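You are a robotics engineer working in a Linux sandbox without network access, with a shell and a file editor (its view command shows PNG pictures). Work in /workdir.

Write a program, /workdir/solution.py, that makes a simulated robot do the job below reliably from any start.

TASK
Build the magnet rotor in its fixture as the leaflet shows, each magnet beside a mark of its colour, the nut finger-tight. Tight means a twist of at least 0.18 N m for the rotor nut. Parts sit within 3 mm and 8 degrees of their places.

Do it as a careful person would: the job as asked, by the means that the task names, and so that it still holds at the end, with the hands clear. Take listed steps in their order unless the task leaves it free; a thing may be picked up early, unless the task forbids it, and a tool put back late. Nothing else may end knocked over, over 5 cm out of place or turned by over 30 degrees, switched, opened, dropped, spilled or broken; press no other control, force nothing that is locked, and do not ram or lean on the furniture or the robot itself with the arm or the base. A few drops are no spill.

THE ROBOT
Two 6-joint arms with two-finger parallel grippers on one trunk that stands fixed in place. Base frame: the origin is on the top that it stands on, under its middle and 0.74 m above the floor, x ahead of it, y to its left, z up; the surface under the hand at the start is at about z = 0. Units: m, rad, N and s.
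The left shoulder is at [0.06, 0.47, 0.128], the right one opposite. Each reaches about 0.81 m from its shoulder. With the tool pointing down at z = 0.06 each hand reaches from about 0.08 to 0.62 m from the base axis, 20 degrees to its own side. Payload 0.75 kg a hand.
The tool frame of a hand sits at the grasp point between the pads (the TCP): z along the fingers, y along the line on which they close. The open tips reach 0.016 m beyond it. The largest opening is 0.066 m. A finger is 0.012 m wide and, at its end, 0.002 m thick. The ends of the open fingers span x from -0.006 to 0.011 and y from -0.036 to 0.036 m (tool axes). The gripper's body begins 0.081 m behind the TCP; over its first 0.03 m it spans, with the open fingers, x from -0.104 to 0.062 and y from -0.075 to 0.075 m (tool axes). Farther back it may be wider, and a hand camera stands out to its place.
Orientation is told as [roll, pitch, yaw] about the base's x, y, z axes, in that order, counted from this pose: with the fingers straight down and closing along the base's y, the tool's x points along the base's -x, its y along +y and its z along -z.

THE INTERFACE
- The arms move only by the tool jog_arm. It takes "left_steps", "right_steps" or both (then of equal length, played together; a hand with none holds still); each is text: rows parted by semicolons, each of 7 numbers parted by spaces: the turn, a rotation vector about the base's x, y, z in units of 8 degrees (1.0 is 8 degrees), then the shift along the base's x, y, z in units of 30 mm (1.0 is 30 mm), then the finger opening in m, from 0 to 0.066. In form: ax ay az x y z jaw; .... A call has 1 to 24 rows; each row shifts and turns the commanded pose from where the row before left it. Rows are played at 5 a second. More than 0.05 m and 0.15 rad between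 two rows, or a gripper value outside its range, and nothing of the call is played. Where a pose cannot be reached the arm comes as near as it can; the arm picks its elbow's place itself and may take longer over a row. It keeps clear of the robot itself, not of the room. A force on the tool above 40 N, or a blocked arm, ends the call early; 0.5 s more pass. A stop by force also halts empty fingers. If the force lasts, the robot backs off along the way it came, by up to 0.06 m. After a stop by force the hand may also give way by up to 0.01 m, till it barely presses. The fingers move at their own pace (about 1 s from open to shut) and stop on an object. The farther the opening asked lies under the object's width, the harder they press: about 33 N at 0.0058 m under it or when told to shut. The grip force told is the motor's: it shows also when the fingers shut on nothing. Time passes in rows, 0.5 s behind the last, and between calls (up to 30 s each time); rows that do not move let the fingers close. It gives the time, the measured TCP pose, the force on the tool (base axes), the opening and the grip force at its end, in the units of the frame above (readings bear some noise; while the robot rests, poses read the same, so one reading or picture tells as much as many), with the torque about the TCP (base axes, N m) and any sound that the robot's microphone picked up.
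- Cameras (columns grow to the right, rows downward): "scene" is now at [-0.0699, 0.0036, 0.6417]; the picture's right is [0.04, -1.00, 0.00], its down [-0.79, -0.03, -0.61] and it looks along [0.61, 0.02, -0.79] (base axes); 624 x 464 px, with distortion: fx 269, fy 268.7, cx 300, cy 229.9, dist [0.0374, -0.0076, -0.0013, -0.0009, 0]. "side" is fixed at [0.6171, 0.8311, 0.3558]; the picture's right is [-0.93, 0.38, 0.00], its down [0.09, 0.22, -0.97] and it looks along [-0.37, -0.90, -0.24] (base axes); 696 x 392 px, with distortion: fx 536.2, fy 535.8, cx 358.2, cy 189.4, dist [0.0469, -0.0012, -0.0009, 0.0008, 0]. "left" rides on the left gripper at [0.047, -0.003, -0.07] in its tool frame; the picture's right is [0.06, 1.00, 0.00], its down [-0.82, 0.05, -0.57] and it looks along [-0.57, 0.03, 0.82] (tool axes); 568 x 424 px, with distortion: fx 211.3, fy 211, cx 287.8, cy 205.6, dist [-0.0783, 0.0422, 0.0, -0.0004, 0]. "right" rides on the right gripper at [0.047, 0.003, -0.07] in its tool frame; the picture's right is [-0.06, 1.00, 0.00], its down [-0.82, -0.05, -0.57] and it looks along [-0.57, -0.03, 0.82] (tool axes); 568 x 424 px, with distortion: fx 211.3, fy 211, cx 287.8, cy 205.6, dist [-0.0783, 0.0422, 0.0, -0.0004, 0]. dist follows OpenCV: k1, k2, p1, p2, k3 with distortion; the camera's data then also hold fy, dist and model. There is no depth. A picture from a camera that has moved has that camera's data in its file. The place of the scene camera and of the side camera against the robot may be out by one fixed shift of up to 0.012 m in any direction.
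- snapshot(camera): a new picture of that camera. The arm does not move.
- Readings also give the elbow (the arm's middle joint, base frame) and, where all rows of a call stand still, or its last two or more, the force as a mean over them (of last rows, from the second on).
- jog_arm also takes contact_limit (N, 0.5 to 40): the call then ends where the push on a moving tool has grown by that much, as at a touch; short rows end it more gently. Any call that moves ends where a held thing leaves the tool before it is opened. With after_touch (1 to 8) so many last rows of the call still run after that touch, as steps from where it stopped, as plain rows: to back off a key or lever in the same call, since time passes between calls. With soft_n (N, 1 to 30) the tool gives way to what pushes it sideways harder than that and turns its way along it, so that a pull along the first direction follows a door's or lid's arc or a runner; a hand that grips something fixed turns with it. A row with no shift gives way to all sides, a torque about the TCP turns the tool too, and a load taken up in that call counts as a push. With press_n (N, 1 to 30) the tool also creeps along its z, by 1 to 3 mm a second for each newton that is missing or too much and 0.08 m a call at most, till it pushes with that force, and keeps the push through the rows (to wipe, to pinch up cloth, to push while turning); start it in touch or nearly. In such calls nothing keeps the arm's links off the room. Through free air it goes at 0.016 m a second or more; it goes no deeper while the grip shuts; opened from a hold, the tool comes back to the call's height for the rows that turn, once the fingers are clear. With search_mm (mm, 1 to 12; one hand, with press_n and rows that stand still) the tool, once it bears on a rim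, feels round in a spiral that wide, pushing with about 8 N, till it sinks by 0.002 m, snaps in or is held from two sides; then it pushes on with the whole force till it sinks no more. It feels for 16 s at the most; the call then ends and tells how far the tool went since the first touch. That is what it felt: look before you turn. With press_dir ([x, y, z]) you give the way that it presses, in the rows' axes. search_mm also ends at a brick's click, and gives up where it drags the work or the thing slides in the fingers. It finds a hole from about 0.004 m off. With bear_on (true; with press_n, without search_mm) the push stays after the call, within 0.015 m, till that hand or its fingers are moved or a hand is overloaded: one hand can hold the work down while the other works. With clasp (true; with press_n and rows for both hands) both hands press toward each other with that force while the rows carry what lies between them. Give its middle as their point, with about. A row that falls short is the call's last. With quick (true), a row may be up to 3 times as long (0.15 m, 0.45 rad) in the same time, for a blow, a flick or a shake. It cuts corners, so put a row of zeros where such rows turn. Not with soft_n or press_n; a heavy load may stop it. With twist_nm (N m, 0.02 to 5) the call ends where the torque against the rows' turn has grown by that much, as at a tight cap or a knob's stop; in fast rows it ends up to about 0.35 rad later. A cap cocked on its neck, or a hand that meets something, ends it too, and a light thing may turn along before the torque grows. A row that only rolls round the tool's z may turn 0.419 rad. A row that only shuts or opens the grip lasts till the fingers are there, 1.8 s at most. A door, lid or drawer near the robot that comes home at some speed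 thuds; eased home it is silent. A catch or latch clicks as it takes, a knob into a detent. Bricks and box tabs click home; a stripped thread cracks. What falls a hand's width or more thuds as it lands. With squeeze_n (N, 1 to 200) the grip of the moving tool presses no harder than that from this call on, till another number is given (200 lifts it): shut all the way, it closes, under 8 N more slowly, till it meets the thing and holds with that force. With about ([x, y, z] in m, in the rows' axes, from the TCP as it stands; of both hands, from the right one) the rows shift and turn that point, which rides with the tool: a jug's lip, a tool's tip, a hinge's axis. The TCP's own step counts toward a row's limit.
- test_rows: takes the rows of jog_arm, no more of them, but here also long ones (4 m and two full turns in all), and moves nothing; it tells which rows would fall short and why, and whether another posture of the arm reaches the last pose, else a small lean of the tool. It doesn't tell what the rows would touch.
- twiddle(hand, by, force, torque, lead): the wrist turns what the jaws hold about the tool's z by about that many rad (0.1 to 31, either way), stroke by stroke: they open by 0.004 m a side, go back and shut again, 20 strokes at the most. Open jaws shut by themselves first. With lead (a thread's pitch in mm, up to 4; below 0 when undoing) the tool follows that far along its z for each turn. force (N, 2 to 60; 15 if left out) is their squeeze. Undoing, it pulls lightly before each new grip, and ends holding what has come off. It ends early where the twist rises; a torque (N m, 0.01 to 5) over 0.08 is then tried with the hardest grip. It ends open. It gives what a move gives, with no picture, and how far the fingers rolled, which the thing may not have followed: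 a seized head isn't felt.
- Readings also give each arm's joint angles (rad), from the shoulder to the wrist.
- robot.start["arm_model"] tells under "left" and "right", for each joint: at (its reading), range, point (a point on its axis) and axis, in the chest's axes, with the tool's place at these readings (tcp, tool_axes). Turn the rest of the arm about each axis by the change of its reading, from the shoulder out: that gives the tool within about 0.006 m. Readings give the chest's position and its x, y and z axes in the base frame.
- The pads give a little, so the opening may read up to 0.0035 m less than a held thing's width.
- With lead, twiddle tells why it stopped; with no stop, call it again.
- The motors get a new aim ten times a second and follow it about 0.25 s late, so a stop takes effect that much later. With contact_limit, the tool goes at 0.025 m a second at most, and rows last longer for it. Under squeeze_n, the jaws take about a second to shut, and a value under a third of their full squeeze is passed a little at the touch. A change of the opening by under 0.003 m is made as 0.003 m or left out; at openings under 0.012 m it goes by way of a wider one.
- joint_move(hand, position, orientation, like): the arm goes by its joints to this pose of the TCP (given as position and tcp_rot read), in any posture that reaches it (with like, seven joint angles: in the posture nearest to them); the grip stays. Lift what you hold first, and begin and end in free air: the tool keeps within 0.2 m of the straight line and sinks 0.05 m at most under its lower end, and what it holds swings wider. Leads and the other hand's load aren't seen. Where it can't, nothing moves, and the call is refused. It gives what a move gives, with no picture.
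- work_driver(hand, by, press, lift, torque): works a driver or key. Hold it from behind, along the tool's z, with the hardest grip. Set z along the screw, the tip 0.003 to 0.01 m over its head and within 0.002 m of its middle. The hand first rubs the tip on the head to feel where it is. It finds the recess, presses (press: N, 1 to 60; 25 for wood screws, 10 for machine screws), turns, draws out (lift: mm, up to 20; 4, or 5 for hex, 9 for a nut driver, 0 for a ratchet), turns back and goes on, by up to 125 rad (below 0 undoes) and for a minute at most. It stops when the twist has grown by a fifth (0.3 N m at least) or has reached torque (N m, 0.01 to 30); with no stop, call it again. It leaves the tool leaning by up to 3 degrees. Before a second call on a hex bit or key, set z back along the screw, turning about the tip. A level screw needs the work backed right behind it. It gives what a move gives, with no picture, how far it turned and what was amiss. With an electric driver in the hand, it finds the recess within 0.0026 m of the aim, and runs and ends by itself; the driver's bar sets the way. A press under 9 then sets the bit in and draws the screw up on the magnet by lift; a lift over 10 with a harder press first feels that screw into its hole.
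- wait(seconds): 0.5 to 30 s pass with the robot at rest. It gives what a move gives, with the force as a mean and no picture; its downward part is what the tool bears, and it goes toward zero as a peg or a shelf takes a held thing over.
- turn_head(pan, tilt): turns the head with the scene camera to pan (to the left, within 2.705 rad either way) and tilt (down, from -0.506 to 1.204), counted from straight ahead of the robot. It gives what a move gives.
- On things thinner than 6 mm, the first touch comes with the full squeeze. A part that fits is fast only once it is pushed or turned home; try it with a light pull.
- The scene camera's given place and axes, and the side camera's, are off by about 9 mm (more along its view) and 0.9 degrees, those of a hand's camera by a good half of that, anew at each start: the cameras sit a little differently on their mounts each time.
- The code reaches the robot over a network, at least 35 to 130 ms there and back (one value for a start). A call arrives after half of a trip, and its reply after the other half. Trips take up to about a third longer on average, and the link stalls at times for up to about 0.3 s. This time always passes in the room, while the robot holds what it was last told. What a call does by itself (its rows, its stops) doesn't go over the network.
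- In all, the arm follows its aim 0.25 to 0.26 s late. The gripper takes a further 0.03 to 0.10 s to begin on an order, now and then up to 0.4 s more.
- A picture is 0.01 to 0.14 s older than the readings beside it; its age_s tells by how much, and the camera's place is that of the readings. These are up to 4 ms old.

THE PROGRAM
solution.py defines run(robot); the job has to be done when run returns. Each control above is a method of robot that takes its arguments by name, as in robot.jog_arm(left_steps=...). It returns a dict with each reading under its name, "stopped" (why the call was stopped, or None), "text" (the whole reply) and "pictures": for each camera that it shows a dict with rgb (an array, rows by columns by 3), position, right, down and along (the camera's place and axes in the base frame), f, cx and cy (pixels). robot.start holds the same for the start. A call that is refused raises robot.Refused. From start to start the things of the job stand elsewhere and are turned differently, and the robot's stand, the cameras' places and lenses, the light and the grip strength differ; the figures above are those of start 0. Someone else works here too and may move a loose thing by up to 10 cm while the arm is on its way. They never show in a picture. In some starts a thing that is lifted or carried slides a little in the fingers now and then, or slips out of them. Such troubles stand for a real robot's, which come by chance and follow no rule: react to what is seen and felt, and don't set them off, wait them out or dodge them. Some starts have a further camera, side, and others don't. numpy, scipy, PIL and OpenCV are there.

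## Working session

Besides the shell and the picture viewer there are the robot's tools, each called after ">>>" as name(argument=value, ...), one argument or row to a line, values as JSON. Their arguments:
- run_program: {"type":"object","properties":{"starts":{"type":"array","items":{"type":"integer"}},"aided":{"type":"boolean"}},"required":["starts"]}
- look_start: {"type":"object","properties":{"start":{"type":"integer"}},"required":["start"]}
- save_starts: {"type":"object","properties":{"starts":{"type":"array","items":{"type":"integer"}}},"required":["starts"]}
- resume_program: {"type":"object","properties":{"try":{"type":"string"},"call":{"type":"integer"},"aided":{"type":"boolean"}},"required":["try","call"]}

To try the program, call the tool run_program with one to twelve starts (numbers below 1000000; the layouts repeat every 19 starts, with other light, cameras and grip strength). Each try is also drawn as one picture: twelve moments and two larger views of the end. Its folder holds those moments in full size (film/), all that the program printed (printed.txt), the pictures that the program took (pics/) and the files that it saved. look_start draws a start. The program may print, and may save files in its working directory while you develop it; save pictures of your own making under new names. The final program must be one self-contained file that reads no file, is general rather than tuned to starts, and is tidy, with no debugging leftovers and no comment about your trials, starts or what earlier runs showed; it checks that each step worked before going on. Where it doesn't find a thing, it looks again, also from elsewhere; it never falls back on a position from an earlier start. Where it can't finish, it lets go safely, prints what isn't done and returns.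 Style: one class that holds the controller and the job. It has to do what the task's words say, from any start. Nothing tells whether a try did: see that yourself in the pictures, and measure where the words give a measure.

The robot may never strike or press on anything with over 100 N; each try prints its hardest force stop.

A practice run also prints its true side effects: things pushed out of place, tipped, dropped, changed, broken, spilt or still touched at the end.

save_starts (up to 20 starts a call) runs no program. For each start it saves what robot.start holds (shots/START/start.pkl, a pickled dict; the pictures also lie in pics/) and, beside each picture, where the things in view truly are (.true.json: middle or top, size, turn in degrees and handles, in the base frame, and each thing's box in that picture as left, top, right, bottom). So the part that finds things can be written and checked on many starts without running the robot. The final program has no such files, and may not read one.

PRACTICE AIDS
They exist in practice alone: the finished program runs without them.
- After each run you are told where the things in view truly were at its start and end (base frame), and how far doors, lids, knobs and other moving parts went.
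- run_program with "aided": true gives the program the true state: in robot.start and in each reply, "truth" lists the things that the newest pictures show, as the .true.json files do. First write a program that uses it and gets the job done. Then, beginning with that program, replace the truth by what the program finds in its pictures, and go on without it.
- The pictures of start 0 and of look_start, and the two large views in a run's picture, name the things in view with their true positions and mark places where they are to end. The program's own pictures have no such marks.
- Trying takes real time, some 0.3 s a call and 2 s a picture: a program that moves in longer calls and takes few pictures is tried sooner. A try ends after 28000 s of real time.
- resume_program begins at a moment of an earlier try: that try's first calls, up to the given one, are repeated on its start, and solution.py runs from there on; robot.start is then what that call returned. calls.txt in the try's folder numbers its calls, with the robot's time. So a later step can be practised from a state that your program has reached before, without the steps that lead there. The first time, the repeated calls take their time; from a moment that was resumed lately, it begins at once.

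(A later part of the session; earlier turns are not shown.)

>>> run_program(
  starts=[38,39,42,43,52,53,54,55],
  aided=true,
)

```text
start 38: the program ran to its end; ended at 1125 s after 877 calls; force stops 0; side effects: none; picture: runs/039_start38/film.png
truly, at the start (base frame, m): collared shaft middle [0.295, -0.2, 0.06], turned -121.0 degrees; rotor core middle [0.263, 0.075, 0.02], turned -37.0 degrees; red magnet middle [0.149, -0.266, 0.026], turned -90.0 degrees; blue magnet middle [0.201, -0.266, 0.026], turned -90.0 degrees; red magnet middle [0.149, -0.31, 0.026], turned -90.0 degrees; blue magnet middle [0.201, -0.31, 0.026], turned -90.0 degrees; red magnet middle [0.149, -0.354, 0.026], turned -90.0 degrees; blue magnet middle [0.201, -0.354, 0.026], turned -90.0 degrees; balance ring middle [0.292, 0.217, 0.005], turned 112.0 degrees; rotor nut middle [0.202, -0.195, 0.006], turned -6.0 degrees; leaflet middle [0.533, -0.206, 0.133], turned -105.0 degrees
truly, at the end (base frame, m): collared shaft middle [0.21, -0.1, 0.07], turned -90.0 degrees; rotor core middle [0.21, -0.1, 0.078], turned -90.0 degrees; red magnet middle [0.221, -0.082, 0.078], turned 60.0 degrees; blue magnet middle [0.232, -0.1, 0.078], turned 0.0 degrees; red magnet middle [0.189, -0.1, 0.078], turned 0.0 degrees; blue magnet middle [0.2, -0.082, 0.078], turned -60.0 degrees; red magnet middle [0.221, -0.118, 0.078], turned 120.0 degrees; blue magnet middle [0.2, -0.119, 0.078], turned 59.0 degrees; balance ring middle [0.21, -0.1, 0.103], turned 111.0 degrees; rotor nut middle [0.21, -0.1, 0.112], turned 156.0 degrees; leaflet middle [0.533, -0.206, 0.133], turned -105.0 degrees
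The rotor is built and its nut is tight.

start 39: the program ran to its end; ended at 1025 s after 795 calls; force stops 0; side effects: none; picture: runs/039_start39/film.png
truly, at the start (base frame, m): collared shaft middle [0.179, 0.198, 0.066], turned -153.0 degrees; rotor core middle [-0.075, 0.245, 0.02], turned 172.0 degrees; red magnet middle [0.099, -0.116, 0.026], turned -90.0 degrees; blue magnet middle [0.151, -0.116, 0.026], turned -90.0 degrees; red magnet middle [0.099, -0.16, 0.026], turned -90.0 degrees; blue magnet middle [0.151, -0.16, 0.026], turned -90.0 degrees; red magnet middle [0.099, -0.204, 0.026], turned -90.0 degrees; blue magnet middle [0.151, -0.204, 0.026], turned -90.0 degrees; balance ring middle [0.29, 0.099, 0.005], turned -122.0 degrees; rotor nut middle [0.109, -0.056, 0.006], turned -108.0 degrees; leaflet middle [0.501, -0.052, 0.133], turned -99.0 degrees
truly, at the end (base frame, m): collared shaft middle [0.16, 0.05, 0.07], turned -91.0 degrees; rotor core middle [0.16, 0.049, 0.078], turned -91.0 degrees; red magnet middle [0.171, 0.067, 0.078], turned -121.0 degrees; blue magnet middle [0.181, 0.05, 0.078], turned -1.0 degrees; red magnet middle [0.139, 0.049, 0.078], turned -1.0 degrees; blue magnet middle [0.15, 0.068, 0.078], turned -60.0 degrees; red magnet middle [0.17, 0.031, 0.078], turned -60.0 degrees; blue magnet middle [0.15, 0.031, 0.078], turned -121.0 degrees; balance ring middle [0.16, 0.05, 0.103], turned -142.0 degrees; rotor nut middle [0.16, 0.05, 0.113], turned -134.0 degrees
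The rotor is built and its nut is tight.

start 42: the program ran to its end; ended at 1232 s after 939 calls; force stops 0; side effects: none; picture: runs/039_start42/film.png
truly, at the start (base frame, m): collared shaft middle [0.433, 0.143, 0.06], turned -127.0 degrees; rotor core middle [0.311, 0.261, 0.02], turned 79.0 degrees; red magnet middle [0.249, -0.216, 0.026], turned -90.0 degrees; blue magnet middle [0.301, -0.216, 0.026], turned -90.0 degrees; red magnet middle [0.249, -0.26, 0.026], turned -90.0 degrees; blue magnet middle [0.301, -0.26, 0.026], turned -90.0 degrees; red magnet middle [0.249, -0.304, 0.026], turned -90.0 degrees; blue magnet middle [0.301, -0.304, 0.026], turned -90.0 degrees; balance ring middle [0.414, -0.017, 0.005], turned 2.0 degrees; rotor nut middle [0.378, -0.237, 0.006], turned -126.0 degrees; leaflet middle [0.608, 0.058, 0.133], turned -89.0 degrees
truly, at the end (base frame, m): collared shaft middle [0.31, -0.05, 0.07], turned -91.0 degrees; rotor core middle [0.31, -0.05, 0.078], turned -91.0 degrees; red magnet middle [0.321, -0.032, 0.078], turned -121.0 degrees; blue magnet middle [0.331, -0.051, 0.078], turned -1.0 degrees; red magnet middle [0.289, -0.05, 0.078], turned -1.0 degrees; blue magnet middle [0.299, -0.032, 0.078], turned -61.0 degrees; red magnet middle [0.32, -0.069, 0.078], turned -61.0 degrees; blue magnet middle [0.299, -0.068, 0.078], turned -121.0 degrees; balance ring middle [0.31, -0.051, 0.103], turned -18.0 degrees; rotor nut middle [0.31, -0.05, 0.113], turned -83.0 degrees
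Trouble: the right arm was stopped: stopped in row 6 (right hand): the held thing left the tool; the commanded pose is now the measured one
Trouble: the ring is no longer where it was
The rotor is built and its nut is tight.

start 43: the program ran to its end; ended at 1070 s after 860 calls; force stops 0; side effects: none; picture: runs/039_start43/film.png
truly, at the start (base frame, m): collared shaft middle [0.149, -0.102, 0.06], turned -114.0 degrees; rotor core middle [0.052, 0.253, 0.02], turned -87.0 degrees; red magnet middle [0.149, -0.216, 0.026], turned -90.0 degrees; blue magnet middle [0.201, -0.216, 0.026], turned -90.0 degrees; red magnet middle [0.149, -0.26, 0.026], turned -90.0 degrees; blue magnet middle [0.201, -0.26, 0.026], turned -90.0 degrees; red magnet middle [0.149, -0.304, 0.026], turned -90.0 degrees; blue magnet middle [0.201, -0.304, 0.026], turned -90.0 degrees; balance ring middle [0.178, 0.284, 0.005], turned 105.0 degrees; rotor nut middle [0.3, -0.098, 0.006], turned 67.0 degrees; leaflet middle [0.482, -0.087, 0.133], turned -74.0 degrees
truly, at the end (base frame, m): collared shaft middle [0.21, -0.05, 0.07], turned -91.0 degrees; rotor core middle [0.21, -0.05, 0.078], turned -91.0 degrees; red magnet middle [0.221, -0.032, 0.078], turned 59.0 degrees; red magnet middle [0.189, -0.05, 0.078], turned -1.0 degrees; blue magnet middle [0.199, -0.032, 0.078], turned -61.0 degrees; red magnet middle [0.22, -0.068, 0.078], turned -61.0 degrees; blue magnet middle [0.199, -0.068, 0.078], turned 59.0 degrees; balance ring middle [0.21, -0.05, 0.103], turned -115.0 degrees; rotor nut middle [0.21, -0.05, 0.113], turned 115.0 degrees; leaflet middle [0.482, -0.087, 0.133], turned -74.0 degrees
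Trouble: the left arm was stopped: stopped in row 5 (left hand): the held thing left the tool; the commanded pose is now the measured one
The rotor is built and its nut is tight.

start 52: the program ran to its end; ended at 1646 s after 1158 calls; force stops 0; side effects: none; picture: runs/039_start52/film.png
truly, at the start (base frame, m): collared shaft middle [0.344, 0.337, 0.06], turned 136.0 degrees; rotor core middle [0.177, 0.276, 0.02], turned 164.0 degrees; red magnet middle [0.199, -0.066, 0.026], turned -90.0 degrees; blue magnet middle [0.251, -0.066, 0.026], turned -90.0 degrees; red magnet middle [0.199, -0.11, 0.026], turned -90.0 degrees; blue magnet middle [0.251, -0.11, 0.026], turned -90.0 degrees; red magnet middle [0.199, -0.154, 0.026], turned -90.0 degrees; blue magnet middle [0.251, -0.154, 0.026], turned -90.0 degrees; balance ring middle [0.348, 0.12, 0.005], turned -126.0 degrees; rotor nut middle [0.348, 0.0, 0.006], turned 177.0 degrees; leaflet middle [0.6, 0.104, 0.133], turned -85.0 degrees
truly, at the end (base frame, m): collared shaft middle [0.26, 0.1, 0.07], turned -90.0 degrees; rotor core middle [0.26, 0.1, 0.078], turned -89.0 degrees; red magnet middle [0.27, 0.118, 0.078], turned -119.0 degrees; blue magnet middle [0.281, 0.1, 0.078], turned -179.0 degrees; red magnet middle [0.239, 0.099, 0.078], turned -179.0 degrees; blue magnet middle [0.249, 0.117, 0.078], turned 121.0 degrees; red magnet middle [0.271, 0.081, 0.078], turned 121.0 degrees; blue magnet middle [0.25, 0.081, 0.078], turned -119.0 degrees; balance ring middle [0.26, 0.1, 0.103], turned -87.0 degrees; rotor nut middle [0.26, 0.1, 0.113], turned 99.0 degrees
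Trouble: the core is no longer where it was
Trouble: the ring is not where it seemed to be
The rotor is built and its nut is tight.

start 53: the program ran to its end; ended at 1121 s after 869 calls; force stops 0; side effects: none; picture: runs/039_start53/film.png
truly, at the start (base frame, m): collared shaft middle [0.155, 0.312, 0.06], turned -47.0 degrees; rotor core middle [0.241, 0.138, 0.02], turned -38.0 degrees; red magnet middle [0.049, -0.116, 0.026], turned -90.0 degrees; blue magnet middle [0.101, -0.116, 0.026], turned -90.0 degrees; red magnet middle [0.049, -0.16, 0.026], turned -90.0 degrees; blue magnet middle [0.101, -0.16, 0.026], turned -90.0 degrees; red magnet middle [0.049, -0.204, 0.026], turned -90.0 degrees; blue magnet middle [0.101, -0.204, 0.026], turned -90.0 degrees; balance ring middle [0.263, 0.343, 0.005], turned -169.0 degrees; rotor nut middle [0.175, 0.032, 0.006], turned -121.0 degrees; leaflet middle [0.439, 0.072, 0.133], turned -99.0 degrees
truly, at the end (base frame, m): collared shaft middle [0.11, 0.05, 0.07], turned -91.0 degrees; rotor core middle [0.111, 0.05, 0.078], turned -91.0 degrees; red magnet middle [0.122, 0.067, 0.078], turned -122.0 degrees; blue magnet middle [0.132, 0.049, 0.078], turned -2.0 degrees; red magnet middle [0.09, 0.05, 0.078], turned 178.0 degrees; blue magnet middle [0.101, 0.068, 0.078], turned -61.0 degrees; red magnet middle [0.121, 0.031, 0.078], turned 118.0 degrees; blue magnet middle [0.1, 0.031, 0.078], turned 58.0 degrees; balance ring middle [0.11, 0.05, 0.103], turned 151.0 degrees; rotor nut middle [0.11, 0.05, 0.113], turned 122.0 degrees; leaflet middle [0.439, 0.072, 0.133], turned -99.0 degrees
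Trouble: the nut is not where it seemed to be
The rotor is built and its nut is tight.

start 54: the program ran to its end; ended at 258 s after 138 calls; force stops 0; side effects: none; picture: runs/039_start54/film.png
truly, at the start (base frame, m): collared shaft middle [0.17, 0.04, 0.06], turned 102.0 degrees; rotor core middle [0.364, 0.017, 0.02], turned -31.0 degrees; red magnet middle [0.199, -0.266, 0.026], turned -90.0 degrees; blue magnet middle [0.251, -0.266, 0.026], turned -90.0 degrees; red magnet middle [0.199, -0.31, 0.026], turned -90.0 degrees; blue magnet middle [0.251, -0.31, 0.026], turned -90.0 degrees; red magnet middle [0.199, -0.354, 0.026], turned -90.0 degrees; blue magnet middle [0.251, -0.354, 0.026], turned -90.0 degrees; balance ring middle [0.318, 0.17, 0.005], turned -35.0 degrees; rotor nut middle [0.265, -0.227, 0.006], turned -27.0 degrees
truly, at the end (base frame, m): collared shaft middle [0.17, 0.04, 0.06], turned 102.0 degrees; rotor core middle [0.364, 0.017, 0.02], turned -31.0 degrees; red magnet middle [0.199, -0.266, 0.026], turned -90.0 degrees; blue magnet middle [0.251, -0.266, 0.026], turned -90.0 degrees; red magnet middle [0.199, -0.31, 0.026], turned -90.0 degrees; blue magnet middle [0.251, -0.31, 0.026], turned -90.0 degrees; red magnet middle [0.199, -0.354, 0.026], turned -90.0 degrees; blue magnet middle [0.251, -0.354, 0.026], turned -90.0 degrees; balance ring middle [0.318, 0.17, 0.005], turned -35.0 degrees; rotor nut middle [0.265, -0.227, 0.006], turned -27.0 degrees
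Trouble: the right hand does not see the fixture
Trouble: the right hand does not see the fixture
Trouble: the right hand does not see the fixture
Trouble: the right hand does not see the fixture
Trouble: the right hand does not see the fixture
Trouble: the right hand does not see the fixture
Trouble: the right hand does not see the fixture
Trouble: the right hand does not see the fixture
Trouble: the right hand does not see the fixture
Trouble: the right hand does not see the fixture
Trouble: the right hand does not see the fixture
Trouble: the right hand does not see the fixture
Not done: fitting the shaft, core, red magnet, red magnet, red magnet, blue magnet, blue magnet, blue magnet, ring, nut.

start 55: the program ran to its end; ended at 952 s after 722 calls; force stops 0; side effects: none; picture: runs/039_start55/film.png
truly, at the start (base frame, m): collared shaft middle [0.232, 0.233, 0.06], turned 118.0 degrees; rotor core middle [0.133, 0.32, 0.02], turned -144.0 degrees; red magnet middle [0.099, -0.216, 0.026], turned -90.0 degrees; blue magnet middle [0.151, -0.216, 0.026], turned -90.0 degrees; red magnet middle [0.099, -0.26, 0.026], turned -90.0 degrees; blue magnet middle [0.151, -0.26, 0.026], turned -90.0 degrees; red magnet middle [0.099, -0.304, 0.026], turned -90.0 degrees; blue magnet middle [0.151, -0.304, 0.026], turned -90.0 degrees; balance ring middle [0.071, 0.125, 0.005], turned 120.0 degrees; rotor nut middle [0.211, -0.309, 0.006], turned 39.0 degrees; leaflet middle [0.403, -0.104, 0.133], turned -79.0 degrees
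truly, at the end (base frame, m): collared shaft middle [0.16, -0.05, 0.07], turned -90.0 degrees; rotor core middle [0.16, -0.05, 0.078], turned -89.0 degrees; red magnet middle [0.171, -0.032, 0.078], turned 61.0 degrees; blue magnet middle [0.181, -0.05, 0.078], turned 1.0 degrees; red magnet middle [0.139, -0.051, 0.078], turned 1.0 degrees; blue magnet middle [0.149, -0.032, 0.078], turned -59.0 degrees; red magnet middle [0.171, -0.068, 0.078], turned -59.0 degrees; blue magnet middle [0.15, -0.069, 0.078], turned 61.0 degrees; balance ring middle [0.16, -0.05, 0.103], turned -159.0 degrees; rotor nut middle [0.16, -0.05, 0.113], turned 90.0 degrees; leaflet middle [0.403, -0.104, 0.133], turned -79.0 degrees
The rotor is built and its nut is tight.
```

```bash
cd /workdir && ls runs | tail -20 && cat runs/039_start54/log.txt | head -80; ls runs/039_start54 runs/039_start54/pics | head -60
```

```text
035_start33
035_start35
035_start36
035_start37
036_start31
037_start31
037_start37
037_start38
037_start40
037_start41
037_start46
038_start38
039_start38
039_start39
039_start42
039_start43
039_start52
039_start53
039_start54
039_start55
2 calibrate_camera None [-7.5 -7.9 -0.4] [ 0.1 -0.1  0.1]
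5 calibrate_camera None [-3.4  3.  -3. ] [-0.2  0.  -0.1]
===== shaft None [0]
8 survey fixture[292 -98] tray[ 252 -310] shaft[194  46] core[394  24] ring[346 176] nut[ 294 -224] stand[280  78]
8 plan_pick shaft right direct=True lean 0
15 sight #0 r rotor_edges0() q0.66 NONE [ 245.  -110.4    9.4] [-1.5 14.9  1. ]
15 sight #1 r rotor_edges0() q0.64 NONE [ 244.8 -110.7    9.3] [-2.1 15.3  0.2]
!!!!! the right hand does not see the fixture ['fp2', 'advance', 'fetch', 'pick_loose', 'take_turn', 'sight_fixture']
===== shaft None [1]
29 survey fixture[292 -98] tray[ 252 -310] stand[280  78] shaft[194  46] core[394  24] ring[346 176] nut[ 294 -226]
29 plan_pick shaft right direct=True lean 0
37 sight #2 r rotor_edges0() q0.60 NONE [ 244.8 -111.     9.8] [-2.1 15.3  0. ]
37 sight #3 r rotor_edges0() q0.63 NONE [ 244.7 -111.1    9.5] [-2.1 15.4  0.3]
!!!!! the right hand does not see the fixture ['fp2', 'advance', 'fetch', 'pick_loose', 'take_turn', 'sight_fixture']
===== shaft None [2]
50 survey fixture[292 -98] tray[ 252 -310] stand[280  78] shaft[194  46] core[394  24] ring[346 176] nut[ 294 -226]
50 plan_pick shaft right direct=True lean 0
57 sight #4 r rotor_edges0() q0.61 NONE [ 244.9 -110.6    9.6] [-1.7 15.1  0.4]
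57 sight #5 r rotor_edges0() q0.61 NONE [ 244.8 -110.8    9.1] [-2.  15.2  0.7]
!!!!! the right hand does not see the fixture ['fp2', 'advance', 'fetch', 'pick_loose', 'take_turn', 'sight_fixture']
===== shaft None [3]
70 survey fixture[292 -98] tray[ 252 -310] stand[280  78] shaft[194  46] core[394  24] ring[346 176] nut[ 294 -226]
70 plan_pick shaft right direct=True lean 0
78 sight #6 r rotor_edges0() q0.64 NONE [ 244.9 -110.7    9.4] [-1.9 15.1  0.2]
78 sight #7 r rotor_edges0() q0.64 NONE [ 244.6 -110.7    9.4] [-1.8 15.5  0.1]
!!!!! the right hand does not see the fixture ['fp2', 'advance', 'fetch', 'pick_loose', 'take_turn', 'sight_fixture']
===== shaft None [4]
91 survey fixture[292 -98] tray[ 252 -310] stand[280  78] shaft[194  46] core[394  24] ring[346 176] nut[ 294 -224]
91 plan_pick shaft right direct=True lean 0
98 sight #8 r rotor_edges0() q0.67 NONE [ 244.7 -110.9    9.6] [-1.8 15.2  0.2]
98 sight #9 r rotor_edges0() q0.64 NONE [ 244.9 -111.     9.9] [-2.  14.9  0.3]
!!!!! the right hand does not see the fixture ['fp2', 'advance', 'fetch', 'pick_loose', 'take_turn', 'sight_fixture']
===== shaft None [5]
112 survey fixture[292 -98] tray[ 252 -310] stand[280  78] shaft[194  46] core[394  24] ring[346 176] nut[ 294 -226]
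112 plan_pick shaft right direct=True lean 0
119 sight #10 r rotor_edges0() q0.66 NONE [ 244.7 -110.7    9.2] [-1.7 15.4  0.6]
119 sight #11 r rotor_edges0() q0.65 NONE [ 244.7 -110.8    9.7] [-1.9 15.4 -0.1]
!!!!! the right hand does not see the fixture ['fp2', 'advance', 'fetch', 'pick_loose', 'take_turn', 'sight_fixture']
===== shaft None [6]
132 survey fixture[292 -98] tray[ 252 -310] stand[280  78] shaft[194  46] core[394  24] ring[346 176] nut[ 294 -226]
132 plan_pick shaft right direct=True lean 0
140 sight #12 r rotor_edges0() q0.63 NONE [ 244.6 -110.9    9.7] [-2.  15.2  0.1]
140 sight #13 r rotor_edges0() q0.63 NONE [ 244.7 -110.6   10. ] [-1.6 15.1  0. ]
!!!!! the right hand does not see the fixture ['fp2', 'advance', 'fetch', 'pick_loose', 'take_turn', 'sight_fixture']
===== shaft None [7]
153 survey fixture[292 -98] tray[ 252 -310] stand[280  78] shaft[194  46] core[394  24] ring[346 176] nut[ 294 -224]
153 plan_pick shaft right direct=True lean 0
161 sight #14 r rotor_edges0() q0.65 NONE [ 244.6 -110.9    9.4] [-2.  15.5 -0. ]
161 sight #15 r rotor_edges0() q0.65 NONE [ 244.8 -110.6    9.4] [-1.6 15.   0.4]
!!!!! the right hand does not see the fixture ['fp2', 'advance', 'fetch', 'pick_loose', 'take_turn', 'sight_fixture']
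===== shaft None [8]
174 survey fixture[292 -98] tray[ 252 -310] stand[280  78] shaft[194  46] core[394  24] ring[346 176] nut[ 294 -224]
174 plan_pick shaft right direct=True lean 0
182 sight #16 r rotor_edges0() q0.33 NONE [ 242.1 -103.8  -10.6] [-2.1 -1.  -2.5]
182 sight #17 r rotor_edges0() q0.61 NONE [ 244.7 -110.6    9.9] [-2.  15.2  0.4]
!!!!! the right hand does not see the fixture ['fp2', 'advance', 'fetch', 'pick_loose', 'take_turn', 'sight_fixture']
===== shaft None [9]
195 survey fixture[292 -98] tray[ 252 -310] stand[280  78] shaft[194  46] core[394  24] ring[346 176] nut[ 294 -226]
195 plan_pick shaft right direct=True lean 0
203 sight #18 r rotor_edges0() q0.63 NONE [ 244.8 -110.5    9.2] [-1.4 15.2  0.4]
203 sight #19 r rotor_edges0() q0.64 NONE [ 244.9 -110.7    9.3] [-1.7 15.2  0.3]
!!!!! the right hand does not see the fixture ['fp2', 'advance', 'fetch', 'pick_loose', 'take_turn', 'sight_fixture']
===== shaft None [10]
217 survey fixture[292 -98] tray[ 252 -310] stand[280  78] shaft[194  46] core[394  24] ring[346 176] nut[ 294 -226]
217 plan_pick shaft right direct=True lean 0
224 sight #20 r rotor_edges0() q0.67 NONE [ 245.  -110.8    9.6] [-2.  15.2  0.3]
224 sight #21 r rotor_edges0() q0.63 NONE [ 245.2 -111.     9.8] [-2.3 15.   0.3]
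!!!!! the right hand does not see the fixture ['fp2', 'advance', 'fetch', 'pick_loose', 'take_turn', 'sight_fixture']
===== shaft None [11]
238 survey fixture[292 -98] tray[ 252 -310] stand[280  78] shaft[194  46] core[394  24] ring[346 176] nut[ 294 -224]
238 plan_pick shaft right direct=True lean 0
246 sight #22 r rotor_edges0() q0.60 NONE [ 245.3 -110.8    9.7] [-1.7 15.2  0.3]
246 sight #23 r rotor_edges0() q0.62 NONE [ 245.3 -111.1   10. ] [-2.2 15.3  0.2]
!!!!! the right hand does not see the fixture ['fp2', 'advance', 'fetch', 'pick_loose', 'take_turn', 'sight_fixture']
257 travel miss [ 0.9 -0.8  5.7]
runs/039_start54:
calls.txt
film
film.png
log.txt
pics
printed.txt
solution.py
states.pkl
views.pkl

runs/039_start54/pics:
000_left.json
000_left.png
000_right.json
000_right.png
000_scene.json
000_scene.png
000_side.json
000_side.png
002_right.json
002_right.png
004_left.json
004_left.png
007_scene.json
007_scene.png
009_scene.json
009_scene.png
014_right.json
014_right.png
015_right.json
015_right.png
023_scene.json
023_scene.png
028_right.json
028_right.png
029_right.json
029_right.png
037_scene.json
037_scene.png
042_right.json
042_right.png
043_right.json
043_right.png
051_scene.json
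051_scene.png
056_right.json
056_right.png
057_right.json
057_right.png
065_scene.json
065_scene.png
070_right.json
070_right.png
071_right.json
071_right.png
079_scene.json
079_scene.png
084_right.json
084_right.png
```

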